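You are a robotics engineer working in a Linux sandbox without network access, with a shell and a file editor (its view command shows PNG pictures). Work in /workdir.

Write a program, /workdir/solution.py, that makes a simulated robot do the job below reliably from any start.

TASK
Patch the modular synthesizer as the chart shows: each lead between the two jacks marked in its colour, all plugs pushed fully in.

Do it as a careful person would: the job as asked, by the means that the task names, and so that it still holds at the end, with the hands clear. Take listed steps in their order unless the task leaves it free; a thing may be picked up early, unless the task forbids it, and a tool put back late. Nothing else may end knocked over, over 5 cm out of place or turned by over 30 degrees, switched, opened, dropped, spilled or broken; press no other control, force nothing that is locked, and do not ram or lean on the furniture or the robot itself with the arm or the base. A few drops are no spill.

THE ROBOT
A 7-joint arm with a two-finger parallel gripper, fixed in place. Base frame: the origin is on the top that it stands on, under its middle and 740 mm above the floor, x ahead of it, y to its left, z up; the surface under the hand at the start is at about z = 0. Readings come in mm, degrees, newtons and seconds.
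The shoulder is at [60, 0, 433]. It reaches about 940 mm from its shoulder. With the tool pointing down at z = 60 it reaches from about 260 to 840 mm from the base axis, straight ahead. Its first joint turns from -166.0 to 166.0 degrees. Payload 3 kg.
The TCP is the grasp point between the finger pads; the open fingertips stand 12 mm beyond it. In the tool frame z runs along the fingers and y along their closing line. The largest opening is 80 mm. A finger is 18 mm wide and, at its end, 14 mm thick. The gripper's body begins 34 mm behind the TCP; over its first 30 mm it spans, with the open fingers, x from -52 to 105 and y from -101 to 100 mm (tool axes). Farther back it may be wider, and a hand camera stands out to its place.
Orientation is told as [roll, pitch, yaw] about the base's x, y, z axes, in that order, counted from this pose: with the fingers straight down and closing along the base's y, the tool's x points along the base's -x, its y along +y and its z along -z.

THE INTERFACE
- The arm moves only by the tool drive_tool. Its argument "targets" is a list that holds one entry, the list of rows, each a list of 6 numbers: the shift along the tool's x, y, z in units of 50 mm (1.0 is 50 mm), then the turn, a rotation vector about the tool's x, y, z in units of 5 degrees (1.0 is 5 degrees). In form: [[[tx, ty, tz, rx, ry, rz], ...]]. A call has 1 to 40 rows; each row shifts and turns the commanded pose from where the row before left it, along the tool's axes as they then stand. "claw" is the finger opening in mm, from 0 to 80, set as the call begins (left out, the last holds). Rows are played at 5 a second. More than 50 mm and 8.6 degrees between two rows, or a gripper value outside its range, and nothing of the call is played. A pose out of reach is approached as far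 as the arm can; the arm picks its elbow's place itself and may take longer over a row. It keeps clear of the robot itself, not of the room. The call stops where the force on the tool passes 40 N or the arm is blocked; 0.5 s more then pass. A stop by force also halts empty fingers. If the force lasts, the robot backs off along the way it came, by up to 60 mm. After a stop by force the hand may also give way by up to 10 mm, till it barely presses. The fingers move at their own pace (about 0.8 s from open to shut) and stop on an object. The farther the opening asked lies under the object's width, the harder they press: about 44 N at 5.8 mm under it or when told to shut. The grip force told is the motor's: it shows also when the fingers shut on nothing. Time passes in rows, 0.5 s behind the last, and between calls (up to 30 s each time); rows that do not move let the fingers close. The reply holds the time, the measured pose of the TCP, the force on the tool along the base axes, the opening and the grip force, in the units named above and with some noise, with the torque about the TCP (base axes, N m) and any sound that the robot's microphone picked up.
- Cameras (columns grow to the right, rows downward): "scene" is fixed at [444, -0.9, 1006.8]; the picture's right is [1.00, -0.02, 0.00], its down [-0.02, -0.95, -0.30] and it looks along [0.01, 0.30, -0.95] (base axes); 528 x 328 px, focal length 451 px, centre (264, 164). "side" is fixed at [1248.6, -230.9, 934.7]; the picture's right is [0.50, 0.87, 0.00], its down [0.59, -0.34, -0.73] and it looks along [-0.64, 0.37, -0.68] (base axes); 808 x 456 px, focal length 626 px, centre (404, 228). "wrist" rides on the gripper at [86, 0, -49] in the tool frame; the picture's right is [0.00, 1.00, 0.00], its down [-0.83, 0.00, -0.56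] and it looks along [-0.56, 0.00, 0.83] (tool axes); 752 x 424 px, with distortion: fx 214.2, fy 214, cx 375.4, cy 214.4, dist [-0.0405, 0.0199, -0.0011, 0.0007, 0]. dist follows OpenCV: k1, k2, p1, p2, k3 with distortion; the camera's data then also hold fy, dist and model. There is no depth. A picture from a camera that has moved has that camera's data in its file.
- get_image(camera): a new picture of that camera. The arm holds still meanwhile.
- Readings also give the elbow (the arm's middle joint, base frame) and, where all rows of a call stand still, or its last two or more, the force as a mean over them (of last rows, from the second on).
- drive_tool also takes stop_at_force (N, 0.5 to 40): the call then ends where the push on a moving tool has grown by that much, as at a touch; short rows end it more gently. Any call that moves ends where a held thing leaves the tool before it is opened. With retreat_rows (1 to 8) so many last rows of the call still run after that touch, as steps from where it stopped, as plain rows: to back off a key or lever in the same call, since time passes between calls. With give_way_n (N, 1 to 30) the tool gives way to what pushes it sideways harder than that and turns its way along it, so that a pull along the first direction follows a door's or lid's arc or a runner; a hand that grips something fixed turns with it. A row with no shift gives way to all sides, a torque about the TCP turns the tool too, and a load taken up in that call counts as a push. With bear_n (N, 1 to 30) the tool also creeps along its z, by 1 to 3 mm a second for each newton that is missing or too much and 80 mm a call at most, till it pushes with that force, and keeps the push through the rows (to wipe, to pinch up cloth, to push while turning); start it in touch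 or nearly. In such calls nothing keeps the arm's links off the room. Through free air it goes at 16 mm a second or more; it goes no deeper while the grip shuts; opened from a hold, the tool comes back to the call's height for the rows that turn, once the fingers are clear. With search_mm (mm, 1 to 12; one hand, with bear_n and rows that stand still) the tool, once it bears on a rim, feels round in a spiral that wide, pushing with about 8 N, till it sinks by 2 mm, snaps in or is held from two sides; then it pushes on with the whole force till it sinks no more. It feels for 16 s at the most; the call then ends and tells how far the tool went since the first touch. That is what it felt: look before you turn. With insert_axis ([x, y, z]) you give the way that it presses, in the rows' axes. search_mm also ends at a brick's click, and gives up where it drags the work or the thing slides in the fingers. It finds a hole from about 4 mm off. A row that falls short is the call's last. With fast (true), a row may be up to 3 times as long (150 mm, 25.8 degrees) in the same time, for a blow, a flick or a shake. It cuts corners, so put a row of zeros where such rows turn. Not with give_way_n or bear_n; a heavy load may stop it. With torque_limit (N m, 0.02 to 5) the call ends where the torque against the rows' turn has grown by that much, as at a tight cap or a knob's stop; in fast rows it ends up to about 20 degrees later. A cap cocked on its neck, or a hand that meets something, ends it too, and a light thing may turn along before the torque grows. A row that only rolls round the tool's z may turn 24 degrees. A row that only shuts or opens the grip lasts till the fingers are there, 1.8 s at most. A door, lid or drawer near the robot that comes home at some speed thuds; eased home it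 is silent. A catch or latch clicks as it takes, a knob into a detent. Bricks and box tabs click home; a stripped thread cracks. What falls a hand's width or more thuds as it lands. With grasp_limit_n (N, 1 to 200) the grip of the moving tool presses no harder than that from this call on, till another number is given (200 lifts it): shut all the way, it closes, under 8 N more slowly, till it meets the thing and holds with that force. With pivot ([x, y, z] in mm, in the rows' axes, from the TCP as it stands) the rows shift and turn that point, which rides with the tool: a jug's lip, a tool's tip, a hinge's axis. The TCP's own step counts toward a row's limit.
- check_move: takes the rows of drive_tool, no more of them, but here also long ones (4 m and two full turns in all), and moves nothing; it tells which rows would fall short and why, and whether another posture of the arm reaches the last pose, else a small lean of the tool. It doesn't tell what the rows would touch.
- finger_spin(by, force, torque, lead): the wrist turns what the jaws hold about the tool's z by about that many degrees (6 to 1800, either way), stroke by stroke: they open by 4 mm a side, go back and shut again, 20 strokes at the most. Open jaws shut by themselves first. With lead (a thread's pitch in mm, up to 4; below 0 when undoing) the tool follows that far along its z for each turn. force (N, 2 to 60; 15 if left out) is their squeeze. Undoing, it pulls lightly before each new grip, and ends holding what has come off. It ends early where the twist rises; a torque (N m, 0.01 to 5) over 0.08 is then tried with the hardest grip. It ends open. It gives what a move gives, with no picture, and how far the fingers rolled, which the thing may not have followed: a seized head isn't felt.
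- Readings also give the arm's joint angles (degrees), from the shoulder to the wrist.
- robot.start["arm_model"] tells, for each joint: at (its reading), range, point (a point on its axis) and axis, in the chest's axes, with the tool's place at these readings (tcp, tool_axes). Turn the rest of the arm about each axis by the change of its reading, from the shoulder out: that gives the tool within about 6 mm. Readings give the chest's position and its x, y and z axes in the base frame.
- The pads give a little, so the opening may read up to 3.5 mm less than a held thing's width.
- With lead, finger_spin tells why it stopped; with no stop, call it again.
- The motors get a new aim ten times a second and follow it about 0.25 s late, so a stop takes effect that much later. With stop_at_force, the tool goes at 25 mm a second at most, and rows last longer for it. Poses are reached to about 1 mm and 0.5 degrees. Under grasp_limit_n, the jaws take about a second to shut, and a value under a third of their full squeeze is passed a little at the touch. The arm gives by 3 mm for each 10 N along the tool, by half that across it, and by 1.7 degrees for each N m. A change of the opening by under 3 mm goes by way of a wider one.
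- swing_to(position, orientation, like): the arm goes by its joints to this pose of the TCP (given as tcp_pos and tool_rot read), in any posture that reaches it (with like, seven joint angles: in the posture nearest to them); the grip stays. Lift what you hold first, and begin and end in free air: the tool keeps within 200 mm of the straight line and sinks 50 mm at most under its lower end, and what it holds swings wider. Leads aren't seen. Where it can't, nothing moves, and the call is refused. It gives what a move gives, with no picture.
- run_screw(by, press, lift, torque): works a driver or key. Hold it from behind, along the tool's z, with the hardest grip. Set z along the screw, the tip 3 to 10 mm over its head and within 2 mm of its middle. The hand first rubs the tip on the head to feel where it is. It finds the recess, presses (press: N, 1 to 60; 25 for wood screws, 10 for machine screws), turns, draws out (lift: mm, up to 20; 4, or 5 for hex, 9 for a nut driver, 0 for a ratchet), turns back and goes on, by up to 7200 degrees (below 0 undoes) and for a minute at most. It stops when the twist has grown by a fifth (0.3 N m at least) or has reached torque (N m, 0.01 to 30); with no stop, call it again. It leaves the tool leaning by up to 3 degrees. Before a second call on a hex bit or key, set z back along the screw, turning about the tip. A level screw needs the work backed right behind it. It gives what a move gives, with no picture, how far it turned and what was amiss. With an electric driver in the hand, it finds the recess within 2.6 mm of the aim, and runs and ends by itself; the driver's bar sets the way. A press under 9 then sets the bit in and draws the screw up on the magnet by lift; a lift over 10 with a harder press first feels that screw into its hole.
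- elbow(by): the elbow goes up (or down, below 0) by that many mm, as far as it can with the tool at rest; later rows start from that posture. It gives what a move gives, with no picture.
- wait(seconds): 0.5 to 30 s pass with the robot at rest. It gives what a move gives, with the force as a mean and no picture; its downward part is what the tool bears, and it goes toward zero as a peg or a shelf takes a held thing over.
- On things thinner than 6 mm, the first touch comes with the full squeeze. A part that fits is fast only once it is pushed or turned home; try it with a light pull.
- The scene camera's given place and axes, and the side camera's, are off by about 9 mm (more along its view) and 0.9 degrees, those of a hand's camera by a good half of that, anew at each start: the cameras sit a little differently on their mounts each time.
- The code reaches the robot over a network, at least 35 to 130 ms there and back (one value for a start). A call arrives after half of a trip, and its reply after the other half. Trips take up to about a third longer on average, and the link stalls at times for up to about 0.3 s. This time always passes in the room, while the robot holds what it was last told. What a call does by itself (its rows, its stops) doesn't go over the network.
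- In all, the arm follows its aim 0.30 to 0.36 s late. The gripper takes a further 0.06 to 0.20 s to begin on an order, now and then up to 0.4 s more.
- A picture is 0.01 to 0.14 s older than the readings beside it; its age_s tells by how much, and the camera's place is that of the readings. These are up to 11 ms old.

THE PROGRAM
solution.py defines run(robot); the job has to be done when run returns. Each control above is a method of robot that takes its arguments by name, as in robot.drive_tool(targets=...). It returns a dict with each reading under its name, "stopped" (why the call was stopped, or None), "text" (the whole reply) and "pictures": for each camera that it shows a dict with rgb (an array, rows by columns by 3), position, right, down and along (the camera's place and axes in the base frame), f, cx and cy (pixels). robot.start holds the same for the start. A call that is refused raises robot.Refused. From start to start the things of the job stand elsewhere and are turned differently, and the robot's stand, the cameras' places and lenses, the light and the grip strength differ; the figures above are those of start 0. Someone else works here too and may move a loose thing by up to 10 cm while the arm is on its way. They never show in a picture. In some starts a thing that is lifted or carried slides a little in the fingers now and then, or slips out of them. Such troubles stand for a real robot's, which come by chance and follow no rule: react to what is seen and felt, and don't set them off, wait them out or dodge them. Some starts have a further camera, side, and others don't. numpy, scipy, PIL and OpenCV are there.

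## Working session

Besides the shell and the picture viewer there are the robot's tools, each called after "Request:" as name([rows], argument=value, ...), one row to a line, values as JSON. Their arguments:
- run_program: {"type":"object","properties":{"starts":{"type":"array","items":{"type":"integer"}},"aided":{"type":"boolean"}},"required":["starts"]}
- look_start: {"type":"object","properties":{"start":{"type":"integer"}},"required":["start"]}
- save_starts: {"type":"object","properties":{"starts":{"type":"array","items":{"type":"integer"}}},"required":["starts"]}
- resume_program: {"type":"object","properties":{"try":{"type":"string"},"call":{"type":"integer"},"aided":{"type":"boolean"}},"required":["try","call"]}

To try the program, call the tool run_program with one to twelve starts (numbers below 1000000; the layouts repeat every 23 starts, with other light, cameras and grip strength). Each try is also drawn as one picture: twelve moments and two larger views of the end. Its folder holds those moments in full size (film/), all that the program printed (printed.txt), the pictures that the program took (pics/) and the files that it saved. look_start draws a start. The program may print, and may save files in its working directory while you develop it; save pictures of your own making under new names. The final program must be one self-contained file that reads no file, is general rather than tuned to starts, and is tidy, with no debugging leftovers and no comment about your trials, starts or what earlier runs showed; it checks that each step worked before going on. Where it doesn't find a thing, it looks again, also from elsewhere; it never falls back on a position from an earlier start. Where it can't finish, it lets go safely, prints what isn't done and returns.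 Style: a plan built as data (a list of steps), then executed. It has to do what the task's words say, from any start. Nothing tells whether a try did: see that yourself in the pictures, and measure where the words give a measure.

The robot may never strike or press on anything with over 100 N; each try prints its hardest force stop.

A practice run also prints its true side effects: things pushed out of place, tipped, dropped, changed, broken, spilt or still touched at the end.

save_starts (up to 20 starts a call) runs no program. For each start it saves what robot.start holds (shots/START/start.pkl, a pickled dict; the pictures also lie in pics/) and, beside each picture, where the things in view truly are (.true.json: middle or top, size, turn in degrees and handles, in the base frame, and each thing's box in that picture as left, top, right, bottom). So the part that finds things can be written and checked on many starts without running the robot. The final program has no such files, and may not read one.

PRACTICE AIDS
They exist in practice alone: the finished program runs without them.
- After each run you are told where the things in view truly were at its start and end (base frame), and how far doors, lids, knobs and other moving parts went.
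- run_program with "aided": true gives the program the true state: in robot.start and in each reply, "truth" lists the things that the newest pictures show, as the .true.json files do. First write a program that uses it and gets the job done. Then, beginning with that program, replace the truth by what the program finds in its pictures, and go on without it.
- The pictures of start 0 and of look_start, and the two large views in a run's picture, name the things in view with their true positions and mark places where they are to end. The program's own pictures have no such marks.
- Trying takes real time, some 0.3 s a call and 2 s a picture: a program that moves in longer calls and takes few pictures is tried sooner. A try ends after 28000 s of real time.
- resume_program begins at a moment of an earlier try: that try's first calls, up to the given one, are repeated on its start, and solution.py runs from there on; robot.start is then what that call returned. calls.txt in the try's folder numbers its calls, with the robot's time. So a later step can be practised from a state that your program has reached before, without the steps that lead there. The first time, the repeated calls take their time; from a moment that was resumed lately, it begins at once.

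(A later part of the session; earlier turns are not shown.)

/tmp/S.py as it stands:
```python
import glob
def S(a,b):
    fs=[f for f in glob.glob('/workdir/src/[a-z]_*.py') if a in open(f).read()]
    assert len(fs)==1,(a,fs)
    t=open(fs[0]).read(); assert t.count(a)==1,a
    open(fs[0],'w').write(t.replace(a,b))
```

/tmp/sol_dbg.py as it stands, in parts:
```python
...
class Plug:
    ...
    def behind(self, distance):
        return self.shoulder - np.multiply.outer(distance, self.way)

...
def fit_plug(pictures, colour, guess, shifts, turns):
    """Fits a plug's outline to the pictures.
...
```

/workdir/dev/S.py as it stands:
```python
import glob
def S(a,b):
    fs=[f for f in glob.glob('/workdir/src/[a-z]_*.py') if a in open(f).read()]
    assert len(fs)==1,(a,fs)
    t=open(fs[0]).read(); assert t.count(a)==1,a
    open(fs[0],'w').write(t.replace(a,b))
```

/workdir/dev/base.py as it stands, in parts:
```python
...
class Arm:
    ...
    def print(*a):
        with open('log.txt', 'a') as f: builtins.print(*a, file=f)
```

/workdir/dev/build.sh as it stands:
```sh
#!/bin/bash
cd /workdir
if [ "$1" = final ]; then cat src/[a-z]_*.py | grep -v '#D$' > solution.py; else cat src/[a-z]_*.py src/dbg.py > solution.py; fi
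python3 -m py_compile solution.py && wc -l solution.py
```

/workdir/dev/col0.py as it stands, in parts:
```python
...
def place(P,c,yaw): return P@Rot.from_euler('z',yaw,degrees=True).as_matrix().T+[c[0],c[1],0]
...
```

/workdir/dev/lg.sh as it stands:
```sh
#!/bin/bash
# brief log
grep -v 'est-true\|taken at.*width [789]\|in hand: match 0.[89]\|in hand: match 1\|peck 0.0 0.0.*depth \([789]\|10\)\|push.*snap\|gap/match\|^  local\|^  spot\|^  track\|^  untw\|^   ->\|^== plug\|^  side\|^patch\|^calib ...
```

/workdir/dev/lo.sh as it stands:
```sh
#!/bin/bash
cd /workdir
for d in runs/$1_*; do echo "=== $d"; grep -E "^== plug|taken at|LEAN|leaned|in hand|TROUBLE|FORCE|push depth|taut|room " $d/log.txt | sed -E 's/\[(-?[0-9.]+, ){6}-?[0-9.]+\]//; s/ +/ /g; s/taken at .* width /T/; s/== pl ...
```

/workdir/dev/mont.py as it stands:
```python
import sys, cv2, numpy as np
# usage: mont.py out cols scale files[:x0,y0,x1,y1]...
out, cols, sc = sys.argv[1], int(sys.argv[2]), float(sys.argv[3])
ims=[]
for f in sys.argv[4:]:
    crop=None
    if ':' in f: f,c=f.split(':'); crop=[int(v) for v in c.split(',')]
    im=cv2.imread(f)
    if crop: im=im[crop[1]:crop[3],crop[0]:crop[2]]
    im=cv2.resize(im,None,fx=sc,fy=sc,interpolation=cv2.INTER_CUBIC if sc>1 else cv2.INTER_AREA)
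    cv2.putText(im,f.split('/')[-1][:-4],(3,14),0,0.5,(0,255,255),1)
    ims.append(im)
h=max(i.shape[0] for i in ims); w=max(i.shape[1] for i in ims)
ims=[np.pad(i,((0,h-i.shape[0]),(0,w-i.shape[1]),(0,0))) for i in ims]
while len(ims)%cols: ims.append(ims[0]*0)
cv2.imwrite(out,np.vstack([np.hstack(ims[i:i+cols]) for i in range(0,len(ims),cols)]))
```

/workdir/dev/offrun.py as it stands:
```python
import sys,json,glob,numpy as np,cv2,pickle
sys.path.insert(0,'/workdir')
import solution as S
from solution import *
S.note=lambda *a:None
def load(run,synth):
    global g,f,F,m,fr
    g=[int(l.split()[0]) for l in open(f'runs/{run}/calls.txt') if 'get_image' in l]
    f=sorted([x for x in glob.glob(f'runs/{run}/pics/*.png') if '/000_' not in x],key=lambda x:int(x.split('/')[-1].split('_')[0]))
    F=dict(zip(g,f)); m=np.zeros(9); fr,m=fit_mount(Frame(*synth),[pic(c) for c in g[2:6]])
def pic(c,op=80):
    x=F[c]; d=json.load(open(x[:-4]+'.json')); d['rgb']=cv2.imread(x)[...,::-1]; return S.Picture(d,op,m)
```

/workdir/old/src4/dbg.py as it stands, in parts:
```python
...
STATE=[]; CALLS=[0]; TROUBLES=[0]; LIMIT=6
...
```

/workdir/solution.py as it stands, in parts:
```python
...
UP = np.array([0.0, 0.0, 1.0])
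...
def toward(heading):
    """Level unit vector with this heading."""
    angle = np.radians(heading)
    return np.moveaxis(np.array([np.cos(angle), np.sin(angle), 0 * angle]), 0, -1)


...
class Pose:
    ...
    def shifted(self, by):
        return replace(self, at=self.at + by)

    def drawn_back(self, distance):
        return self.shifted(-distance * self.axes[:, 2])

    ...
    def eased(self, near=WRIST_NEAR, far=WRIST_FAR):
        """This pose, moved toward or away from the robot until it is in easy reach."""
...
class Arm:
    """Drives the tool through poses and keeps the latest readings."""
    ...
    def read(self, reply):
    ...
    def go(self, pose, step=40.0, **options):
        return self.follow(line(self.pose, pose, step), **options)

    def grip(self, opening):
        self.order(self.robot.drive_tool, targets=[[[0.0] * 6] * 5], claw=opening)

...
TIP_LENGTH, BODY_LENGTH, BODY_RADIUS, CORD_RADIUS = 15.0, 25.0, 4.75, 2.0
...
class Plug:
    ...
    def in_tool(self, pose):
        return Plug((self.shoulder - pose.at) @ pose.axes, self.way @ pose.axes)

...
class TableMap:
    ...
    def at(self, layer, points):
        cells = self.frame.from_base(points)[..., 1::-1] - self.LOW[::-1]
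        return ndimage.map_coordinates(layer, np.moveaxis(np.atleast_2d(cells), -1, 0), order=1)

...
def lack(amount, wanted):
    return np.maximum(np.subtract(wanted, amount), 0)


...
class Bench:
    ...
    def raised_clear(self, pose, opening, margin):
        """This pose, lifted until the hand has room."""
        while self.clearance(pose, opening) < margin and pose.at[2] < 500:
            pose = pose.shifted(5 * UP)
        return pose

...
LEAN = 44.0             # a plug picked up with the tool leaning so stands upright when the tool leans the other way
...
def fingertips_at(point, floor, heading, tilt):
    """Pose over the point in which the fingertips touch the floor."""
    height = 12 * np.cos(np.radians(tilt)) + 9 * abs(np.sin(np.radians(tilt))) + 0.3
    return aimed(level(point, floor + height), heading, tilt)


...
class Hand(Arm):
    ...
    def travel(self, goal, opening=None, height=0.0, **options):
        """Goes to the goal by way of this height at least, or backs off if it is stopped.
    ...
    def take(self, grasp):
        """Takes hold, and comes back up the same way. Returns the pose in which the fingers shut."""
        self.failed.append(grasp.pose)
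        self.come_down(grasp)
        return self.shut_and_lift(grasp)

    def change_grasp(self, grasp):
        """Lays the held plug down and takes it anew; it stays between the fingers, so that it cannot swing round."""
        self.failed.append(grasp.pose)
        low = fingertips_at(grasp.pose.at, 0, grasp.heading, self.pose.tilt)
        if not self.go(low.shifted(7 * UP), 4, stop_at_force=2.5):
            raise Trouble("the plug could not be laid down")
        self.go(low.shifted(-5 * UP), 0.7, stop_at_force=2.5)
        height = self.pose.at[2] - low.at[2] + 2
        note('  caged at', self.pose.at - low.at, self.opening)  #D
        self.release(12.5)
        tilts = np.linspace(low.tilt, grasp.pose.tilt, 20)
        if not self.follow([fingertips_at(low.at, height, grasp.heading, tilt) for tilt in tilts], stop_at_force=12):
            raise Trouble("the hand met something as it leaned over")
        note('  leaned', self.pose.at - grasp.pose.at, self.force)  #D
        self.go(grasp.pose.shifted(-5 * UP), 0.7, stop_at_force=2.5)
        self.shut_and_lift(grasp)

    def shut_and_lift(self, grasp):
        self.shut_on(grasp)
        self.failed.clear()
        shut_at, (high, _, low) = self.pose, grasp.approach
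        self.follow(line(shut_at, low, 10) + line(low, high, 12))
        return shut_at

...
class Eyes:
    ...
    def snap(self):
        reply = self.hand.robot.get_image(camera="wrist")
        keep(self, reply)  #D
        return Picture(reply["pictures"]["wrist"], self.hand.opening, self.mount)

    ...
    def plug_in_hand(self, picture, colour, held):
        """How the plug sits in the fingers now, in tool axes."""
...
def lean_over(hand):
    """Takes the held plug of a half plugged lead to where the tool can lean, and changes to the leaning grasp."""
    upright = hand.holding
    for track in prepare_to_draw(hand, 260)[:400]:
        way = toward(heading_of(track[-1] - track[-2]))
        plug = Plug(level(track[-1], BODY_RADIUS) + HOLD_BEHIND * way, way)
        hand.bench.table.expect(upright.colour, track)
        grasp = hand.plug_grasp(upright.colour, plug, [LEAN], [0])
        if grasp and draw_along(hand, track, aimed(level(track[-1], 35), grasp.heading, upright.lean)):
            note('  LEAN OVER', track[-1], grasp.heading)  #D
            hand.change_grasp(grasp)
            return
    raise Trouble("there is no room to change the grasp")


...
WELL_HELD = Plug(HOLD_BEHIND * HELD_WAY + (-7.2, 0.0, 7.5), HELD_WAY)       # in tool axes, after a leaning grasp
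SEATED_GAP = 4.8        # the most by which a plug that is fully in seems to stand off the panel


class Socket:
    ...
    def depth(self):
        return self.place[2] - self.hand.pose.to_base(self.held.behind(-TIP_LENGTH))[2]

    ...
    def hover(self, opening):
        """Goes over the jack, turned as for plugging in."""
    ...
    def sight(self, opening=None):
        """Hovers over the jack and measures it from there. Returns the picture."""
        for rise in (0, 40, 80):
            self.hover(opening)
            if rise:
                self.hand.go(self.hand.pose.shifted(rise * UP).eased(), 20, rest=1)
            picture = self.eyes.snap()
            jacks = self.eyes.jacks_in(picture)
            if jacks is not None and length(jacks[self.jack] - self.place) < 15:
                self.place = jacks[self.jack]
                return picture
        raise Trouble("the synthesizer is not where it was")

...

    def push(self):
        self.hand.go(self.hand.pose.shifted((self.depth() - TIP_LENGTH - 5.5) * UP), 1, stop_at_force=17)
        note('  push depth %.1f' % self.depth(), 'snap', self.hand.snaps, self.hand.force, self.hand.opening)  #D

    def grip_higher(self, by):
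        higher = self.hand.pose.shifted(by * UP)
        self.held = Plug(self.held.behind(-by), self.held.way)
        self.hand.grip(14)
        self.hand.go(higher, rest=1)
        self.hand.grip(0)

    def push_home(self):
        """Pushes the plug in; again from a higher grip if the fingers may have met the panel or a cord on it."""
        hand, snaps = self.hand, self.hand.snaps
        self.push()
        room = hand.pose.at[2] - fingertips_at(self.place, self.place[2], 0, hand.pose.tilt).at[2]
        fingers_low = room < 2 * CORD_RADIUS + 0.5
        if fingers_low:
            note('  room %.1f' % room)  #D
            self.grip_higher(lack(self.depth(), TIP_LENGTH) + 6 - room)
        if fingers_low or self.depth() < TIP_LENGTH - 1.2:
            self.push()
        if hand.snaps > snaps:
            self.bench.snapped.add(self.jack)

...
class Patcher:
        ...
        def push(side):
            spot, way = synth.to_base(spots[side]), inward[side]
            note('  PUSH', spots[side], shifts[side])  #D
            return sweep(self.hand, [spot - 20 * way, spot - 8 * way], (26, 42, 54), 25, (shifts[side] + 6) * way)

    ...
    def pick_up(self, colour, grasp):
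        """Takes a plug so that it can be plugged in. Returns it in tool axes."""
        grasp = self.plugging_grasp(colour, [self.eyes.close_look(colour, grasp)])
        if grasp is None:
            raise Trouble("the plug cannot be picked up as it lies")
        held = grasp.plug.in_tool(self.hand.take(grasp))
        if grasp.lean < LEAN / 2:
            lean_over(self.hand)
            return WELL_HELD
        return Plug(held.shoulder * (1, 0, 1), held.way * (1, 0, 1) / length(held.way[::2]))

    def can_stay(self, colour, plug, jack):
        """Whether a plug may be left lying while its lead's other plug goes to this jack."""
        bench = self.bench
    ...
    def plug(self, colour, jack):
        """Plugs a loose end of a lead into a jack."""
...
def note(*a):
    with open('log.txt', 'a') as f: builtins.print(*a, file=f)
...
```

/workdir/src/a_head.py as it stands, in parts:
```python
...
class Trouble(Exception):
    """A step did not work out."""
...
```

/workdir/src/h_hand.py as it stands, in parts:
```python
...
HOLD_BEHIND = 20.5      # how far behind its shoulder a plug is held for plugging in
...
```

```bash
cd /workdir && cp -r src old/src13a && cat > /tmp/e.py <<'EOF'
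exec(open('/workdir/dev/S.py').read())
S('''        """Hovers over the jack and measures it from there. Returns the picture."""
        for rise in (0, 40, 80):
            self.hover(opening)
            if rise:
                self.hand.go(self.hand.pose.shifted(rise * UP).eased(), 20, rest=1)
''','''        """Hovers over the jack and measures it from there, or else from farther back. Returns the picture."""
        for back, tilt in ((0, 0), (35, 12), (60, 30)):
            self.hover(opening)
            if back:
                pose = replace(self.hand.pose.drawn_back(back), tilt=self.hand.pose.tilt + tilt)
                self.hand.travel(self.bench.raised_clear(pose.eased(), 16, 8), opening)
''')
S('''    def push(self):
        self.hand.go(self.hand.pose.shifted((self.depth() - TIP_LENGTH - 5.5) * UP), 1, stop_at_force=17)
        note('  push depth %.1f' % self.depth(), 'snap', self.hand.snaps, self.hand.force, self.hand.opening)  #D
''','''    def push(self):
        """Pushes the plug down, bears on it till it goes no farther, and eases off without pulling at it."""
        hand = self.hand
        hand.go(hand.pose.shifted((self.depth() - TIP_LENGTH - 5.5) * UP), 1, stop_at_force=17)
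        trace = ['%.1f/%.0f' % (self.depth(), hand.force[2])]  #D
        for _ in range(7):
            if hand.force[2] > 12 or not hand.go(hand.pose.shifted(-2 * UP), 1, rest=2):
                break
            trace.append('%.1f/%.0f' % (self.depth(), hand.force[2]))  #D
        hand.go(hand.pose.shifted(ARM_GIVE * max(hand.force[2], 0) * UP))
        note('  push depth %.1f' % self.depth(), 'snap', hand.snaps, hand.force, hand.opening, *trace)  #D
''')
S('''        self.push()
        room = hand.pose.at[2] - fingertips_at(self.place, self.place[2], 0, hand.pose.tilt).at[2]
        fingers_low = room < 2 * CORD_RADIUS + 0.5
        if fingers_low:
            note('  room %.1f' % room)  #D
            self.grip_higher(lack(self.depth(), TIP_LENGTH) + 6 - room)
        if fingers_low or self.depth() < TIP_LENGTH - 1.2:
            self.push()
''','''        self.push()
        for _ in range(2):
            room = hand.pose.at[2] - fingertips_at(self.place, self.place[2], 0, hand.pose.tilt).at[2]
            note('  room %.1f' % room)  #D
            if room > 2 * CORD_RADIUS + 0.5:
                break
            self.grip_higher(lack(self.depth(), TIP_LENGTH) + 7 - room)
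            self.push()
''')
S('''SEATED_GAP = 4.8        # the most by which a plug that is fully in seems to stand off the panel
''','''SEATED_GAP = 4.8        # the most by which a plug that is fully in seems to stand off the panel
ARM_GIVE = 0.15         # the least by which the arm gives for each newton
''')
S('''    def change_grasp(self, grasp):
        """Lays the held plug down and takes it anew; it stays between the fingers, so that it cannot swing round."""
''','''    def lean_to(self, grasp):
        """Lays the held plug down and leans over to a new grasp, with the fingers close on both sides of it."""
''')
S('''        note('  leaned', self.pose.at - grasp.pose.at, self.force)  #D
        self.go(grasp.pose.shifted(-5 * UP), 0.7, stop_at_force=2.5)
        self.shut_and_lift(grasp)
''','''        note('  leaned', self.pose.at - grasp.pose.at, self.force)  #D

    def take_again(self, grasp, ahead):
        """Takes the plug that lies between the fingers, and that its cord has moved ahead by so much."""
        self.go(self.pose.shifted(ahead * toward(grasp.heading)), 2, rest=1, stop_at_force=6)
        self.go(self.pose.shifted(-7 * UP), 0.7, stop_at_force=2.5)
        self.shut_and_lift(grasp)
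''')
S('''    """Takes the held plug of a half plugged lead to where the tool can lean, and changes to the leaning grasp."""
''','''    """Takes the held plug of a half plugged lead to where the tool can lean over it. Returns the leaning grasp."""
''')
S('''            hand.change_grasp(grasp)
            return
''','''            hand.lean_to(grasp)
            return grasp
''')
S('''        held = grasp.plug.in_tool(self.hand.take(grasp))
        if grasp.lean < LEAN / 2:
            lean_over(self.hand)
            return WELL_HELD
''','''        held = grasp.plug.in_tool(self.hand.take(grasp))
        if grasp.lean < LEAN / 2:
            grasp = lean_over(self.hand)
            laid = grasp.plug.in_tool(self.hand.pose)
            seen = self.eyes.plug_in_hand(self.eyes.snap(), colour, laid)
            self.hand.take_again(grasp, (seen.shoulder - laid.shoulder) @ laid.way)
            return WELL_HELD
''')
EOF
python3 /tmp/e.py && dev/build.sh && echo 'FORCE_UPRIGHT=True; LIMIT=7' >> solution.py
```

```text
2293 solution.py
```

Request:
run_program(starts=[316,13,14,323], aided=true)

```text
start 316: the program ran to its end; ended at 1388 s after 806 calls; force stops 2, the hardest at 40 N; side effects: none; picture: runs/056_start316/film.png
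truly, at the start (base frame, mm): yellow patch lead middle [249.0, 179.0, 12.0]; yellow plug middle [154.0, 112.0, 5.0], turned 156.0 degrees; yellow plug middle [189.0, 95.0, 5.0], turned 156.0 degrees; blue patch lead middle [545.0, 223.0, 2.0]; blue plug middle [507.0, 112.0, 5.0], turned 171.0 degrees; blue plug middle [546.0, 106.0, 5.0], turned 171.0 degrees; red patch lead middle [72.0, 393.0, 2.0]; red plug middle [-14.0, 314.0, 5.0], turned 143.0 degrees; red plug middle [17.0, 289.0, 5.0], turned 143.0 degrees; green patch lead middle [407.0, 233.0, 2.0]; green plug middle [381.0, 119.0, 5.0], turned 178.0 degrees; green plug middle [422.0, 117.0, 5.0], turned 177.0 degrees; patch chart middle [411.0, 550.0, 133.0], turned 8.0 degrees; modular synthesizer middle [297.0, 299.0, 34.0], turned 15.0 degrees; brown block middle [760.0, 392.0, 60.0], turned 4.0 degrees; teal block middle [760.0, 302.0, 45.0], turned -1.0 degrees
truly, at the end (base frame, mm): yellow patch lead middle [199.0, 279.0, 96.0]; yellow plug middle [249.0, 237.0, 63.0], turned 40.0 degrees; yellow plug middle [179.0, 227.0, 63.0], turned 107.0 degrees; blue patch lead middle [265.0, 307.0, 86.0]; blue plug middle [214.0, 232.0, 64.0], turned -135.0 degrees; blue plug middle [318.0, 247.0, 64.0], turned -122.0 degrees; red patch lead middle [72.0, 393.0, 2.0]; red plug middle [-14.0, 314.0, 5.0], turned 143.0 degrees; red plug middle [17.0, 289.0, 5.0], turned 143.0 degrees; green patch lead middle [310.0, 176.0, 38.0]; green plug middle [353.0, 252.0, 63.0], turned -179.0 degrees; green plug middle [282.0, 14.0, 5.0], turned -38.0 degrees; modular synthesizer middle [294.0, 290.0, 34.0], turned 8.0 degrees
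Setback with the blue lead: the plug cannot be picked up as it lies.
Setback with the yellow lead: the lead cannot be taken anywhere.
Setback with the yellow lead: the lead cannot be taken anywhere.
Setback with the yellow lead: the lead cannot be taken anywhere.
Setback with the green lead: the plug has shifted in the fingers.
Setback with the green lead: the hand met something as it leaned over.

start 13: the program ran to its end; ended at 1354 s after 779 calls; force stops 0; side effects: none; picture: runs/056_start13/film.png
truly, at the start (base frame, mm): yellow patch lead middle [376.0, -51.0, 2.0]; yellow plug middle [264.0, -84.0, 5.0], turned 116.0 degrees; yellow plug middle [281.0, -120.0, 5.0], turned 116.0 degrees; blue patch lead middle [672.0, -330.0, 2.0]; blue plug middle [567.0, -384.0, 5.0], turned 153.0 degrees; blue plug middle [603.0, -402.0, 5.0], turned 153.0 degrees; red patch lead middle [338.0, 37.0, 2.0]; red plug middle [221.0, 30.0, 5.0], turned 103.0 degrees; red plug middle [230.0, -9.0, 5.0], turned 103.0 degrees; green patch lead middle [760.0, -189.0, 2.0]; green plug middle [669.0, -263.0, 5.0], turned 139.0 degrees; green plug middle [699.0, -289.0, 5.0], turned 139.0 degrees; patch chart middle [676.0, 110.0, 133.0], turned -43.0 degrees; modular synthesizer middle [535.0, -106.0, 34.0], turned -64.0 degrees
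truly, at the end (base frame, mm): yellow patch lead middle [407.0, -70.0, 59.0]; yellow plug middle [424.0, -37.0, 63.0], turned -102.0 degrees; yellow plug middle [460.0, -96.0, 63.0], turned -173.0 degrees; blue patch lead middle [462.0, -122.0, 67.0]; blue plug middle [497.0, -156.0, 63.0], turned -33.0 degrees; blue plug middle [442.0, -67.0, 63.0], turned 132.0 degrees; red patch lead middle [569.0, -145.0, 81.0]; red plug middle [479.0, -126.0, 63.0], turned 125.0 degrees; red plug middle [534.0, -216.0, 63.0], turned 150.0 degrees; green patch lead middle [587.0, -228.0, 101.0]; green plug middle [552.0, -246.0, 63.0], turned 42.0 degrees; green plug middle [515.0, -186.0, 63.0], turned 128.0 degrees; modular synthesizer middle [527.0, -117.0, 34.0], turned -59.0 degrees
Setback with the red lead: the plug is no longer where it was.
Setback with the green lead: the plug has shifted in the fingers.
Setback with the green lead: the plug has shifted in the fingers.
All leads are patched.

start 14: the program ran to its end; ended at 997 s after 622 calls; force stops 0; side effects: none; picture: runs/056_start14/film.png
truly, at the start (base frame, mm): yellow patch lead middle [186.0, 184.0, 2.0]; yellow plug middle [220.0, 72.0, 5.0], turned -153.0 degrees; yellow plug middle [256.0, 90.0, 5.0], turned -153.0 degrees; blue patch lead middle [699.0, 432.0, 2.0]; blue plug middle [668.0, 319.0, 5.0], turned 174.0 degrees; blue plug middle [707.0, 315.0, 5.0], turned 174.0 degrees; red patch lead middle [121.0, 439.0, 2.0]; red plug middle [38.0, 356.0, 5.0], turned 145.0 degrees; red plug middle [71.0, 333.0, 5.0], turned 145.0 degrees; green patch lead middle [615.0, 272.0, 2.0]; green plug middle [547.0, 181.0, 5.0], turned 146.0 degrees; green plug middle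 [580.0, 158.0, 5.0], turned 146.0 degrees; modular synthesizer middle [390.0, 312.0, 34.0], turned -6.0 degrees
truly, at the end (base frame, mm): yellow patch lead middle [315.0, 340.0, 87.0]; yellow plug middle [333.0, 271.0, 63.0], turned 11.0 degrees; yellow plug middle [263.0, 278.0, 63.0], turned 24.0 degrees; blue patch lead middle [346.0, 333.0, 80.0]; blue plug middle [403.0, 264.0, 63.0], turned -47.0 degrees; blue plug middle [298.0, 275.0, 63.0], turned -166.0 degrees; red patch lead middle [439.0, 262.0, 82.0]; red plug middle [472.0, 257.0, 63.0], turned 3.0 degrees; red plug middle [368.0, 268.0, 63.0], turned -180.0 degrees; green patch lead middle [488.0, 300.0, 86.0]; green plug middle [507.0, 254.0, 63.0], turned -18.0 degrees; green plug middle [437.0, 261.0, 63.0], turned -175.0 degrees
Setback with the red lead: the plug has shifted in the fingers.
All leads are patched.

start 323: the program ran to its end; ended at 1024 s after 612 calls; force stops 0; side effects: none; picture: runs/056_start323/film.png
truly, at the start (base frame, mm): yellow patch lead middle [108.0, 390.0, 4.0]; yellow plug middle [102.0, 273.0, 5.0], turned -175.0 degrees; yellow plug middle [141.0, 279.0, 5.0], turned -170.0 degrees; blue patch lead middle [706.0, 272.0, 2.0]; blue plug middle [665.0, 163.0, 5.0], turned 169.0 degrees; blue plug middle [704.0, 155.0, 5.0], turned 169.0 degrees; red patch lead middle [65.0, 394.0, 2.0]; red plug middle [-1.0, 310.0, 5.0], turned 160.0 degrees; red plug middle [17.0, 278.0, 5.0], turned 151.0 degrees; green patch lead middle [442.0, 226.0, 2.0]; green plug middle [431.0, 109.0, 5.0], turned -176.0 degrees; green plug middle [471.0, 112.0, 5.0], turned -176.0 degrees; modular synthesizer middle [360.0, 302.0, 34.0],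 turned 6.0 degrees; patch chart middle [426.0, 553.0, 133.0], turned 3.0 degrees
truly, at the end (base frame, mm): yellow patch lead middle [318.0, 290.0, 87.0]; yellow plug middle [241.0, 243.0, 63.0], turned -159.0 degrees; yellow plug middle [311.0, 249.0, 63.0], turned -145.0 degrees; blue patch lead middle [314.0, 257.0, 97.0]; blue plug middle [276.0, 246.0, 63.0], turned -175.0 degrees; blue plug middle [380.0, 255.0, 63.0], turned 10.0 degrees; red patch lead middle [409.0, 278.0, 84.0]; red plug middle [345.0, 252.0, 63.0], turned -174.0 degrees; red plug middle [450.0, 261.0, 63.0], turned -178.0 degrees; green patch lead middle [459.0, 313.0, 108.0]; green plug middle [485.0, 264.0, 63.0], turned -53.0 degrees; green plug middle [415.0, 258.0, 63.0], turned -20.0 degrees
Setback with the yellow lead: the plug cannot be picked up as it lies.
All leads are patched.
```

```bash
cd /workdir; dev/lo.sh 056; grep -h "push depth" runs/056_*/log.txt | sed -E 's/ +/ /g; s/push depth//' | awk '{printf "%s | ", $0} NR%2==0{print ""}'; dev/lg.sh 056_start316 120 | head -90
```

```text
=== runs/056_start13
 T5.7
yellow 1 T8.5 M0.91 -1.3 P15.0 room 4.2 P17.8 room 4.3 P19.7
yellow 3 T8.5 LO L2.2 M0.79 -1.1 T8.8 M0.93 -0.7 P14.7 room 4.7
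red 4 T8.1 M0.90 -0.7 P15.6 room 4.3 P19.5 room 3.0 P22.5
red 7 !plug is no lon c304 T8.6 T8.2 LO L4.8 M0.81 -2. T8.5 M0.83 1.4 P15.4 room 6.4
blue 2 T8.7 M0.90 2.1 P15.9 room 5.8
blue 5 T8.3 LO L2.3 M0.64 -4.8 T8.6 M0.91 -3.3 P16.0 room 1.0 P18.9 room 4.1 P20.9
green 6 T8.2 T8.6 M0.87 0.7 P14.9 room 5.7
green 8 T8.6 LO L2.4 M0.60 -0.9 !plug has shift c585 T8.7 T8.9 LO L2.7 M0.57 -1.9 !plug has shift c643 T8.6 T8.5 LO L2.4 M0.72 -1.2 T8.5 M0.91 -0.4 P16.2 room 3.4 P19.8 room 3.4 P22.4

=== runs/056_start14

yellow 1 T8.7 T8.4 M0.95 0.6 P16.0 room 5.3
blue 2 T8.1 M0.93 5.9 P14.8 room 10.0
blue 5 T8.5 LO L2.4 M0.94 -0.2 T8.5 M0.89 0.8 P14.8 room 6.3
yellow 3 T8.3 LO L1.1 M0.64 -2. T8.8 M0.96 -0.7 P14.7 room 4.8
green 6 T8.4 M0.96 5.2 P15.0 room 8.5
green 8 T8.7 LO L1.5 M0.88 -15.9 T8.8 M0.87 -2.7 P14.3 room 2.8 P17.1 room 4.9
red 4 T8.3 M0.88 -0.3 P14.4 room 5.0
red 7 T8.7 LO L1.9 M0.00 -0.7 !plug has shift c494 T8.2 T8.2 LO L2.5 M0.71 -16. T8.6 M0.89 -8.4 P11.1 room 0.9 P19.8 room 2.2 P22.1

=== runs/056_start316
 T5.7 T2.6
yellow 1 T2.6 T8.6 T8.1 M0.95 0.2 P16.4 room 5.0
blue 2 T8.3 M0.95 0.9 P16.5 room 4.6
blue 5 !plug cannot be c305 T9.0 T8.5 LO L5.5 M0.96 -2.3 T8.4 M0.91 -2. P16.8 room 1.6 P19.7 room 4.1 P22.3
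yellow 3 !lead cannot be c429 !lead cannot be c459 !lead cannot be c489 T8.3 FORCE STOP 554 40N {'stop_at_force': 2.5} FORCE STOP 555 40N {'claw': 0} T8.1 LO L2.6 M0.72 -11.3 T8.6 M0.95 -5.5 P15.4 room -0.5 P17.2 room 5.3
green 6 T8.6 M0.88 -0.4 P16.9 room 3.1 P20.0 room 3.9 P22.7
green 8 T8.5 LO L2.6 M0.57 -7.3 !plug has shift c685 T8.6 T8.3 LO !hand met somet c744 T8.4 T8.5 LO L4. M0.47 -3.2 !plug has shift c805

=== runs/056_start323
 T5.8
green 6 T8.7 M0.86 0.7 P15.1 room 5.5
green 8 T8.4 LO L1.7 M0.70 -4.5 T8.8 M0.90 -2.2 P16.4 room 1.8 P18.6 room 4.8
yellow 1 T8.6 M0.93 1. P15.1 room 7.1
yellow 3 !plug cannot be c248 T8.6 T8.3 LO L3.5 M0.61 1.3 T8.1 M0.94 4.3 P15.0 room 9.7
blue 2 T8.6 M0.91 0.3 P15.9 room 5.1
blue 5 T8.6 LO L2.1 M0.83 -6.9 T8.6 M0.91 -1.8 P15.1 room 3.5 P17.7 room 4.3 P19.9
red 4 T8.2 M0.85 0.3 P15.5 room 6.4
red 7 T8.4 LO L2.8 M0.96 -12.8 T8.4 M0.84 -0.8 P15.0 room 4.4 P17.4 room 4.7

  15.0 snap 1 [ 0.7 -2.1 9.5] 8.8 14.9/-0 14.9/3 14.9/10 15.0/19 |   17.8 snap 1 [ 0.9 -2.2 6. ] 8.8 17.7/10 17.7/16 | 
  19.7 snap 1 [-0.3 -2. 9.3] 8.5 19.6/3 19.7/10 19.7/16 |   14.7 snap 2 [-2.4 0.3 7.2] 8.7 14.8/1 14.7/7 14.8/13 | 
  15.6 snap 3 [-0.5 1.4 13.1] 8.2 15.5/17 |   19.5 snap 3 [-0.2 0.6 10.4] 8.2 19.3/3 19.4/9 19.5/15 | 
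  22.5 snap 3 [-0.4 -0.4 9.7] 8.3 22.4/-4 22.4/3 22.5/6 22.5/15 |   15.4 snap 4 [-0.3 -1. 9.4] 8.5 15.4/18 | 
  15.9 snap 5 [-1.4 1.3 12.7] 8.6 15.9/20 |   16.0 snap 6 [-1.1 1. 9.9] 8.6 15.9/17 | 
  18.9 snap 6 [ 0.8 -1. 8.9] 8.8 18.9/7 18.9/13 |   20.9 snap 6 [-2.8 -1. 9.7] 8.5 20.8/-0 20.8/3 20.8/9 21.0/15 | 
  14.9 snap 7 [-4.1 2. 11.4] 8.6 14.6/19 |   16.2 snap 8 [-4.2 2.2 10.9] 8.5 16.1/10 16.2/16 | 
  19.8 snap 8 [-3.8 2. 11.3] 8.5 19.8/4 19.7/6 19.8/13 |   22.4 snap 8 [0.7 1.1 6.7] 8.7 22.3/-7 22.2/0 22.3/8 22.3/11 22.4/16 | 
  16.0 snap 1 [ 1. -4.3 10.9] 8.5 15.7/-1 15.7/4 15.7/11 16.1/20 |   14.8 snap 2 [ 1. -4.8 11. ] 8.1 14.8/0 14.8/7 14.8/14 | 
  14.8 snap 3 [ 0.7 3.4 10.6] 8.5 14.8/20 |   14.7 snap 4 [-0.8 0.5 6.6] 8.8 14.6/2 14.7/7 14.6/13 | 
  15.0 snap 5 [-0.1 -0.1 10.7] 8.3 15.0/21 |   14.3 snap 6 [ 2.4 -2.5 8.5] 8.7 14.2/1 14.2/3 14.2/10 14.3/15 | 
  17.1 snap 6 [-0.2 -2.4 12.1] 8.6 17.1/11 17.1/14 |   14.4 snap 7 [ 2.1 0.1 10.3] 8.3 14.4/20 | 
  11.1 snap 7 [-2. -0.2 10.3] 8.5 10.6/2 10.6/7 10.7/11 11.1/21 |   19.8 snap 8 [ 0.4 -1.1 8.8] 8.6 17.5/7 19.5/8 19.7/15 | 
  22.1 snap 8 [ 1.7 -1.2 9.4] 8.7 21.8/-3 21.8/2 21.9/8 22.1/14 |   16.4 snap 1 [-0.2 -0.5 3.9] 8.4 16.4/17 | 
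  16.5 snap 2 [ 6.6 0.7 10.8] 8.3 16.4/16 |   16.8 snap 3 [ 1.6 -0.5 7.5] 8.4 16.8/16 | 
  19.7 snap 3 [ 2.3 -0.7 10. ] 8.3 19.3/3 19.3/10 19.7/16 |   22.3 snap 3 [ 0.9 -1.5 6.8] 8.5 22.1/-4 22.1/0 22.2/9 22.3/16 | 
  15.4 snap 4 [ 1.8 -0.4 10.7] 8.6 15.4/-1 15.4/6 15.4/13 |   17.2 snap 4 [-0.8 -1.1 7. ] 8.5 17.2/14 | 
  16.9 snap 5 [ 1.7 2.2 10.8] 8.5 16.8/17 |   20.0 snap 5 [3. 0.1 6.7] 8.4 19.6/2 19.6/11 20.0/17 | 
  22.7 snap 5 [3.2 2.1 7.2] 8.7 21.6/-4 21.6/6 21.7/10 22.7/18 |   15.1 snap 1 [ 2.8 0.7 10.5] 8.6 15.0/1 15.0/7 15.1/17 | 
  16.4 snap 2 [-1.4 -0.5 6.8] 8.5 16.4/2 16.4/6 16.4/13 |   18.6 snap 2 [-1.1 0.1 5.7] 8.6 18.6/6 18.7/13 | 
  15.1 snap 3 [-2. -0.6 8. ] 8.6 14.8/1 14.9/11 15.0/20 |   15.0 snap 4 [ 1.5 -3.3 7.1] 8.2 15.1/0 15.0/7 15.1/14 | 
  15.9 snap 5 [ 0.7 0.4 10.6] 8.5 15.8/21 |   15.1 snap 6 [1.6 2.2 9.9] 8.6 15.0/2 15.0/7 15.0/13 | 
  17.7 snap 6 [0.5 0.5 9.1] 8.5 17.5/9 17.7/16 |   19.9 snap 6 [0.1 1.4 8.8] 8.4 19.9/4 19.9/9 19.9/16 | 
  15.5 snap 7 [-2.4 -2. 10.2] 8.5 15.4/19 |   15.0 snap 8 [-1.2 -0.7 5.8] 8.4 15.0/0 15.0/6 15.0/12 | 
  17.4 snap 8 [-1.4 -2.9 8.1] 8.2 17.3/10 17.4/14 | green open [5,7] [([73,-217,4],-17,0),([34,-205,4],-17,0)] t=47 c39 map01
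 grasp green plug [ 45 -171 4.] turn 0 tilt 0
 taken at [0 0.1 0.3] z 12.6 width 5.7
 pull at [ 72 -73 0.] from z 90,0 45 past 0
 SWING refused [494.8 308.6 580.7] it found no way there; nothing moved
 synth moved [ -2 -10 -6.3] 0.70
 forces 92:0 90:0 94:0 128:6/0.3 92:0 161:7/0.4 127:0 200:8/0.7 160:0 234:8/0.8 195:0 270:8/0.8 230:0 303:8/0.6 265:0 34
green open [5,7] [([349,-197,4],148,0),([-6,-236,6],-111,0)] t=179 c95 map02
yellow open [0,2] [([-137,-186,5],-33,0),([-172,-164,5],-41,0)] t=185 c101 map03
 grasp yellow cord [ 25 -102 -0.] turn 0 tilt 35
 taken at [-0.6 0.2 -0.1] z 15.2 width 2.6
 pull at [-54 -76 0.] from z 96,133 35 past 0
 forces 95:0 96:0 96:0 125:1 161:0 197:0 232:0 266:0 301:0 335:0 371:0 406:0 441:0 478:0
yellow open [0,2] [([287,-203,5],103,0),([272,-190,5],95,-3)] t=271 c142 map04
== put the synthesizer back
order [0,1,4,2,5,7,3,6]
yellow open [0,2] [([287,-203,4],103,0),([272,-190,5],95,-3)] t=277 c148 map05
 grasp yellow cord [ 147 -272 -0.] turn 0 tilt 0
 taken at [-1.1 0 0.2] z 12.5 width 2.6
 SWING refused [611.7 87.2 578.6] it found no way there; nothing moved
yellow open [0,2] [([275,-227,5],107,0)] t=337 c179 map06
 grasp yellow plug [ 261 -232 6.] turn 0 tilt 18
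yellow open [0,2] [([-9,-333,5],-80,0),([347,-283,4],65,0)] t=398 c208 map07
 heard snap call 244
 room 5.0
blue open [1,4] [([179,-213,3],-18,0),([218,-227,3],-18,0)] t=468 c254 map08
 heard snap call 288
 room 4.6
blue open [4] [([-20,-183,9],-1,0)] t=535 c298 map09
 TROUBLE the plug cannot be picked up as it lies t=542 c305
blue open [4] [([-20,-183,10],-1,0)] t=555 c317 map10
 grasp blue plug [ -20 -169 11.] turn 0 tilt 18
blue open [4] [([-64,-336,3],-9,0)] t=592 c337 map11
 leaning skew 9 -12
 leaning skew 9 -12
 LEAN OVER [306.3 -3.4 0 ] -91.17792067304268
 caged at [0.6 0.7 2.2] 8.5
 leaned [ 0.3 -0.6 5.5] [ 0.2 -0.4 0.2]
 heard snap call 382
 room 1.6
 room 4.1
yellow open [2] [([-74,-114,11],17,0)] t=714 c407 map12
 ALOFT air13
 TROUBLE the lead cannot be taken anywhere t=737 c429
yellow open [2] [([-74,-114,11],17,0)] t=778 c441 map14
 ALOFT air15
 TROUBLE the lead cannot be taken anywhere t=793 c459
yellow open [2] [([-74,-114,10],17,0)] t=834 c471 map16
 ALOFT air17
 TROUBLE the lead cannot be taken anywhere t=850 c489
yellow open [2] [([-74,-114,10],17,0)] t=891 c501 map18
 ALOFT air19
 grasp yellow plug [ -76 -113 14.] turn 200 tilt 35 litter inf
yellow open [2] [([-67,-258,3],-34,-2)] t=956 c542 map20
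 FORCE STOP 554 stopped in row 14: the force on the tool passed its limit at 40 N (the readings are from a {'stop_at_for
 FORCE STOP 555 stopped in row 1: the force on the tool passed its limit at 40 N (the readings are from af {'claw': 0}
 LEAN OVER [277.9 37.2 0 ] -85.17792067304242
 caged at [ 0 -0.6 0.4] 8.3
 leaned [-0.2 0.1 2.6] [-0.6 -0.5 0.2]
 in hand: match 0.72 tip moved [-11.3 -0.1] 12.4
 heard snap call 583
 room -0.5
 room 5.3
green open [5,7] [([52,-238,3],-55,0),([231,-272,4],86,0)] t=1053 c600 map21
 heard snap call 634
 room 3.1
 room 3.9
green open [7] [([82,-250,4],-55,0)] t=1142 c659 map22
 LEAN OVER [441.3 6.4 0 ] -70.17792067304273
 caged at [-0.2 1 0.2] 8.5
 leaned [0.1 0.5 2.6] [ 0.8 -1 -0.6]
 in hand: match 0.57 tip moved [-7.3 -0.1] 12.5
 TROUBLE the plug has shifted in the fingers t=1182 c685
green open [7] [([105,-314,4],-8,0)] t=1196 c697 map23
 grasp green plug [ 107 -300 5.] turn 0 tilt 0
green open [7] [([109,-326,1],-19,0)] t=1236 c717 map24
 LEAN OVER [434.5 25.2 0 ] -70.17792067304264
 caged at [-0.4 -0 0.6] 8.2
 TROUBLE the hand met something as it leaned over t=1280 c744
green open [7] [([101,-299,6],-5,0)] t=1293 c756 map25
 grasp green plug [ 103 -284 6.] turn 0 tilt 0
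green open [7] [([-51,-324,3],-46,0)] t=1340 c778 map26
 LEAN OVER [286.2 20.5 0 ] -106.17792067304262
 caged at [-0 0.6 1.1] 8.0
 leaned [-0.1 0.7 4 ] [ 0.3 -0.3 -0.2]
 in hand: match 0.47 tip moved [-3.2 1.9] 12.1
 TROUBLE the plug has shifted in the fingers t=1388 c805
ABORTED
END [0,1,2,4,5] t=1388 c806 cpu 185
```

```bash
cd /workdir && dev/lo.sh 055 | grep -o "P[0-9.]* room.*"; grep -n "" runs/056_start13/calls.txt | sed -n '150,175p' | cut -c1-220; grep -n "heard snap" runs/056_start13/log.txt | head -3
```

```text
P16.3 room 1.3 P21.2
P16.8 room 4.2 P21.8
P11.2 room -0.3 P14.9
P15.2 room 4.4 P15.4
P15.9 room 4.2 P19.5
P16.2 room 3.6 P19.2
P12.4 room 3.1 P14.5
P17.1 room 0.8 P21.9
P14.5 room 2.0 P16.0
P10.7 room 2.2 P13.2
P5.5 room -0.4 P14.8 T0.0 !fingers missed c966 T8.6 LO L1.5 T8.5 M0.93 5.2 P15.1
P16.8 room 1.5 P22.3
P15.9 room 1.5 P20.4
P17.8 room 2.8 P20.9
P10.1 room -1.1 P15.4
150:150 268.4 s drive_tool
151:151 269.7 s drive_tool
152:152 271.4 s drive_tool
153:153 272.4 s drive_tool
154:154 274.9 s drive_tool
155:155 276.1 s drive_tool
156:156 278.0 s drive_tool
157:157 279.0 s drive_tool
158:158 280.7 s drive_tool
159:159 282.5 s drive_tool
160:160 283.4 s drive_tool
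161:161 285.8 s drive_tool
162:162 287.5 s drive_tool
163:163 287.6 s get_image
164:164 287.8 s check_move
165:165 293.4 s drive_tool
166:166 293.5 s get_image
167:167 293.6 s check_move
168:168 295.8 s drive_tool
169:169 295.9 s get_image
170:170 298.8 s swing_to
171:171 300.8 s swing_to
172:172 301.0 s check_move
173:173 301.1 s check_move
174:174 305.6 s drive_tool
175:175 305.7 s get_image
42:   heard snap call 143
77:   heard snap call 220
100:   heard snap call 272
```

```bash
cd /workdir && dev/build.sh >/dev/null && cat >> solution.py <<'EOF'
def run(robot):
    h=Arm(robot)
    def p(t): print(t, h.pose.at.round(1), round(h.pose.tilt,1), h.force, h.opening, h.stopped and h.stopped[:40])
    p('start')
    higher=h.pose.shifted(2.8*UP)
    h.grip(14); p('open')
    h.go(higher, rest=1); p('higher')
    h.grip(14); p('wait')
    h.grip(0); p('shut')
    h.go(h.pose.shifted(-5.5*UP),1,stop_at_force=17); p('push')
    h.grip(14); p('open')
    h.go(h.pose.shifted(4*UP), rest=1); p('up4')
    h.go(h.pose.shifted(4*UP), rest=1); p('up4')
    robot.get_image(camera='wrist')
    h.go(h.pose.shifted(-16*UP),0.7,stop_at_force=3); p('touch')
    robot.get_image(camera='wrist')
EOF
```

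```text
(no output)
```

Request:
resume_program(try="056_start13", call=147)

```text
start 13: the program ran to its end; ended at 281 s after 11 calls; force stops 0; side effects: synth case is still touched; patch yellow lead is still touched; picture: runs/057_start13/film.png
truly, at the start (base frame, mm): yellow patch lead middle [376.0, -51.0, 2.0]; yellow plug middle [264.0, -84.0, 5.0], turned 116.0 degrees; yellow plug middle [281.0, -120.0, 5.0], turned 116.0 degrees; blue patch lead middle [672.0, -330.0, 2.0]; blue plug middle [567.0, -384.0, 5.0], turned 153.0 degrees; blue plug middle [603.0, -402.0, 5.0], turned 153.0 degrees; red patch lead middle [338.0, 37.0, 2.0]; red plug middle [221.0, 30.0, 5.0], turned 103.0 degrees; red plug middle [230.0, -9.0, 5.0], turned 103.0 degrees; green patch lead middle [760.0, -189.0, 2.0]; green plug middle [669.0, -263.0, 5.0], turned 139.0 degrees; green plug middle [699.0, -289.0, 5.0], turned 139.0 degrees; patch chart middle [676.0, 110.0, 133.0], turned -43.0 degrees; modular synthesizer middle [535.0, -106.0, 34.0], turned -64.0 degrees
truly, at the end (base frame, mm): yellow patch lead middle [358.0, -82.0, 43.0]; yellow plug middle [424.0, -37.0, 63.0], turned -108.0 degrees; yellow plug middle [246.0, -193.0, 5.0], turned 142.0 degrees; blue patch lead middle [672.0, -330.0, 2.0]; blue plug middle [567.0, -384.0, 5.0], turned 153.0 degrees; blue plug middle [603.0, -402.0, 5.0], turned 153.0 degrees; red patch lead middle [339.0, 39.0, 2.0]; red plug middle [221.0, 30.0, 5.0], turned 103.0 degrees; red plug middle [233.0, -8.0, 5.0], turned 104.0 degrees; green patch lead middle [760.0, -189.0, 2.0]; green plug middle [669.0, -263.0, 5.0], turned 139.0 degrees; green plug middle [699.0, -289.0,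 5.0], turned 139.0 degrees; modular synthesizer middle [527.0, -117.0, 34.0], turned -59.0 degrees; patch chart middle [676.0, 110.0, 133.0], turned -43.0 degrees
start [417.5 -42.4  71.8] -50.0 [ 0.5 -2.8  9.6] 8.6 None
open [417.4 -42.5  71.8] -50.0 [0.1 0.2 0.2] 13.7 None
higher [418.6 -42.5  72.2] -49.6 [-0.6  0.1 -0.8] 13.7 None
wait [418.6 -42.5  72.2] -49.6 [-0.   0.1  0.2] 13.7 None
shut [418.5 -42.5  72.2] -49.6 [-0.   0.2  0.3] 8.9 None
push [418.3 -42.5  72. ] -50.0 [-0.2  0.4  1.5] 8.9 stopped in row 6: the force on the tool 
open [418.4 -42.5  72.1] -49.6 [ 0.  -0.1 -0. ] 13.9 None
up4 [418.3 -42.2  76.1] -49.3 [ 0.4 -0.4  0.2] 13.9 None
up4 [418.  -42.1  80.5] -49.3 [-0.2 -0.6 -0.4] 13.9 None
touch [418.9 -41.7  69.5] -49.6 [-0.1 -0.9 -0.1] 13.8 stopped in row 17: the force on the tool
```

```bash
cd /workdir && cat > /tmp/e.py <<'EOF'
exec(open('/workdir/dev/S.py').read())
S('''    def grip(self, opening):
''','''    def settle(self, pose, **options):
        """Goes to a pose, and makes up for what the joints' friction leaves missing. False if it is stopped."""
        for _ in range(3):
            if not self.go(pose, 4, rest=1, **options):
                return False
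            if (abs(self.pose.at - pose.at) < (0.6, 0.6, 1.2)).all():
                break
        return True

    def grip(self, opening):
''')
S('''        for _ in range(3):
            if not hand.go(above, 4, rest=1, stop_at_force=8):
                raise Trouble("something is in the way over the jack")
            if abs(hand.pose.at - above.at)[:2].max() < 0.6:
                break
''','''        if not hand.settle(above, stop_at_force=8):
            raise Trouble("something is in the way over the jack")
''')
S('''        self.hand.go(higher, rest=1)
''','''        self.hand.settle(higher)
''')
S('ARM_GIVE = 0.15  ','ARM_GIVE = 0.22  ')
S('''            laid = grasp.plug.in_tool(self.hand.pose)
            seen = self.eyes.plug_in_hand(self.eyes.snap(), colour, laid)
            self.hand.take_again(grasp, (seen.shoulder - laid.shoulder) @ laid.way)
''','''            self.hand.take_again(grasp, self.eyes.creep_of(colour, grasp.plug))
''')
S('''    def plug_in_hand(self, picture, colour, held):
''','''    def creep_of(self, colour, laid):
        """How far the plug between the open fingers lies ahead of where it was laid."""
        plug, match = fit_plug([self.snap()], colour, laid, [5 * laid.way, np.cross(laid.way, UP)], [6 * UP])
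        creep = (plug.behind(HOLD_BEHIND) - laid.behind(HOLD_BEHIND)) @ laid.way
        note('  in hand: match %.2f' % match, 'tip moved', np.array([creep, plug.heading - laid.heading]))  #D
        if match < 0.5:
            raise Trouble("the plug has slid from between the fingers")
        return creep

    def plug_in_hand(self, picture, colour, held):
''')
EOF
python3 /tmp/e.py && dev/build.sh; cat dev/pf.py dev/gaps.py | head -60; ls runs/056_start13/pics | head -4; cat runs/056_start13/pics/$(ls runs/056_start13/pics | grep wrist.json | tail -1) | tr -d ' \n' | cut -c1-600
```

```text
2306 solution.py
import sys,glob
def pf(run,call,before=1,after=0):
    g=[int(l.split()[0]) for l in open(f'/workdir/runs/{run}/calls.txt') if 'get_image' in l]
    f=sorted([x for x in glob.glob(f'/workdir/runs/{run}/pics/*.png') if '/000_' not in x],key=lambda x:int(x.split('/')[-1].split('_')[0]))
    k=sum(c<=call for c in g); return f[k-before:k+after]
if __name__=='__main__':
    a=sys.argv; print(' '.join(x+(':'+a[5] if len(a)>5 and 'wrist' in x else '') for x in pf(a[1],int(a[2]),int(a[3]),int(a[4]))))
import sys; sys.path.insert(0,'dev')
import offrun as O
from offrun import *
from multiprocessing import Pool
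L={1:(360,302,6),2:(450,282,-6),3:(267,-295,-81),4:(441,275,-1),5:(444,323,11),6:(452,290,1),7:(461,-47,-46),8:(449,259,-9),9:(433,293,-1),10:(399,306,-6),11:(456,258,-11),12:(452,344,19),13:(535,-106,-64),14:(390,312,-6),15:(441,310,-2),16:(274,-302,-92),17:(297,299,15),18:(221,-304,-89),19:(436,260,-3),20:(410,64,-58),21:(445,280,0),22:(464,-94,-49),0:(441,351,-2)}
COL=[0,1,0,2,1,3,2,3]
def one(run):
    O.load(run,L[int(run.split('start')[1])%23])
    P=[pic(c) for c in O.g[-4:]]
    s=locate_face(PANEL,P) or first(locate_face(PANEL,[pic(c)]) for c in O.g[::-1]); s=fit_face(PANEL,s,P)[0] or s; s=replace(s,z=0.0)
    G=[]; keep=[]
    for p in P:
        f=fit_face(PANEL,s,[p],reaches=(6,2,2),rise=3)[0]
        if not f: G.append([np.nan]*8); continue
        J=PANEL.to_base(f,JACKS); G.append([Eyes.gap_at(p,COL[j],J[j]) for j in range(8)]); keep.append((p.shot,O.m,J))
    return run,np.array(G),keep
if __name__=='__main__':
    runs=sorted(d.split('/')[1] for a in sys.argv[1:] for d in glob.glob(f'runs/{a}_*'))
    R=Pool(4).map(one,runs); pickle.dump(R,open('/tmp/gaps.pkl','wb'))
    for r,G,_ in R: print(r[-3:],np.nanmedian(G,0),np.isfinite(G).sum(0).min())
000_scene.json
000_scene.png
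000_side.json
000_side.png
{"position":[305.9,-149.5,176.4],"right":[-0.2919,0.9564,-0.0004],"down":[0.5305,0.1622,0.832],"along":[0.7959,0.2426,-0.5547],"f":214.2,"cx":375.4,"cy":214.4,"fy":214.0,"dist":[-0.0405,0.0199,-0.0011,0.0007,0],"model":"radial","age_s":0.028}
```

```bash
cd /workdir && cat dev/offrun.py; python3 dev/mont.py v/a.png 3 2 $(for a in "056_start13 585" "056_start13 643" "056_start14 494" "056_start316 685" "056_start316 805"; do set -- $a; python3 dev/pf.py $1 $2 1 0 280,130,470,330; done)
```

```text
import sys,json,glob,numpy as np,cv2,pickle
sys.path.insert(0,'/workdir')
import solution as S
from solution import *
S.note=lambda *a:None
def load(run,synth):
    global g,f,F,m,fr
    g=[int(l.split()[0]) for l in open(f'runs/{run}/calls.txt') if 'get_image' in l]
    f=sorted([x for x in glob.glob(f'runs/{run}/pics/*.png') if '/000_' not in x],key=lambda x:int(x.split('/')[-1].split('_')[0]))
    F=dict(zip(g,f)); m=np.zeros(9); fr,m=fit_mount(Frame(*synth),[pic(c) for c in g[2:6]])
def pic(c,op=80):
    x=F[c]; d=json.load(open(x[:-4]+'.json')); d['rgb']=cv2.imread(x)[...,::-1]; return S.Picture(d,op,m)
```

View /workdir/v/a.png

```text
read_image /workdir/v/a.png failed: ret.returncode=1, ret.stderr=b'convert: the picture is 4848x1824 pixels; each side may be at most 4096\n'
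```

```bash
cd /workdir && python3 dev/mont.py v/a.png 5 1.5 $(for a in "056_start13 585" "056_start13 643" "056_start14 494" "056_start316 685" "056_start316 805"; do set -- $a; python3 dev/pf.py $1 $2 3 0 300,130,450,330 | tr ' ' '\n' | grep wrist | tail -1; done); python3 dev/pf.py 056_start13 585 3 1; ls runs/056_start13/pics/*.png | wc -l; grep -c get_image runs/056_start13/calls.txt
```

```text
/workdir/runs/056_start13/pics/619_wrist.png /workdir/runs/056_start13/pics/622_wrist.png /workdir/runs/056_start13/pics/640_wrist.png /workdir/runs/056_start13/pics/641_side.png
103
100
```

View /workdir/v/a.png

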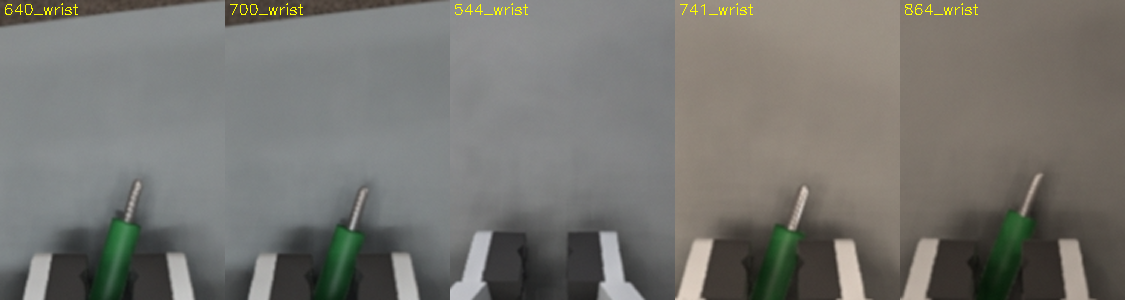

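```bash
cd /workdir && dev/build.sh && cat >> solution.py <<'EOF'
class _F:
    def __bool__(s): return STATE[0].bench.home.x>340
FORCE_UPRIGHT=_F(); LIMIT=10
EOF
```

```text
2306 solution.py
```

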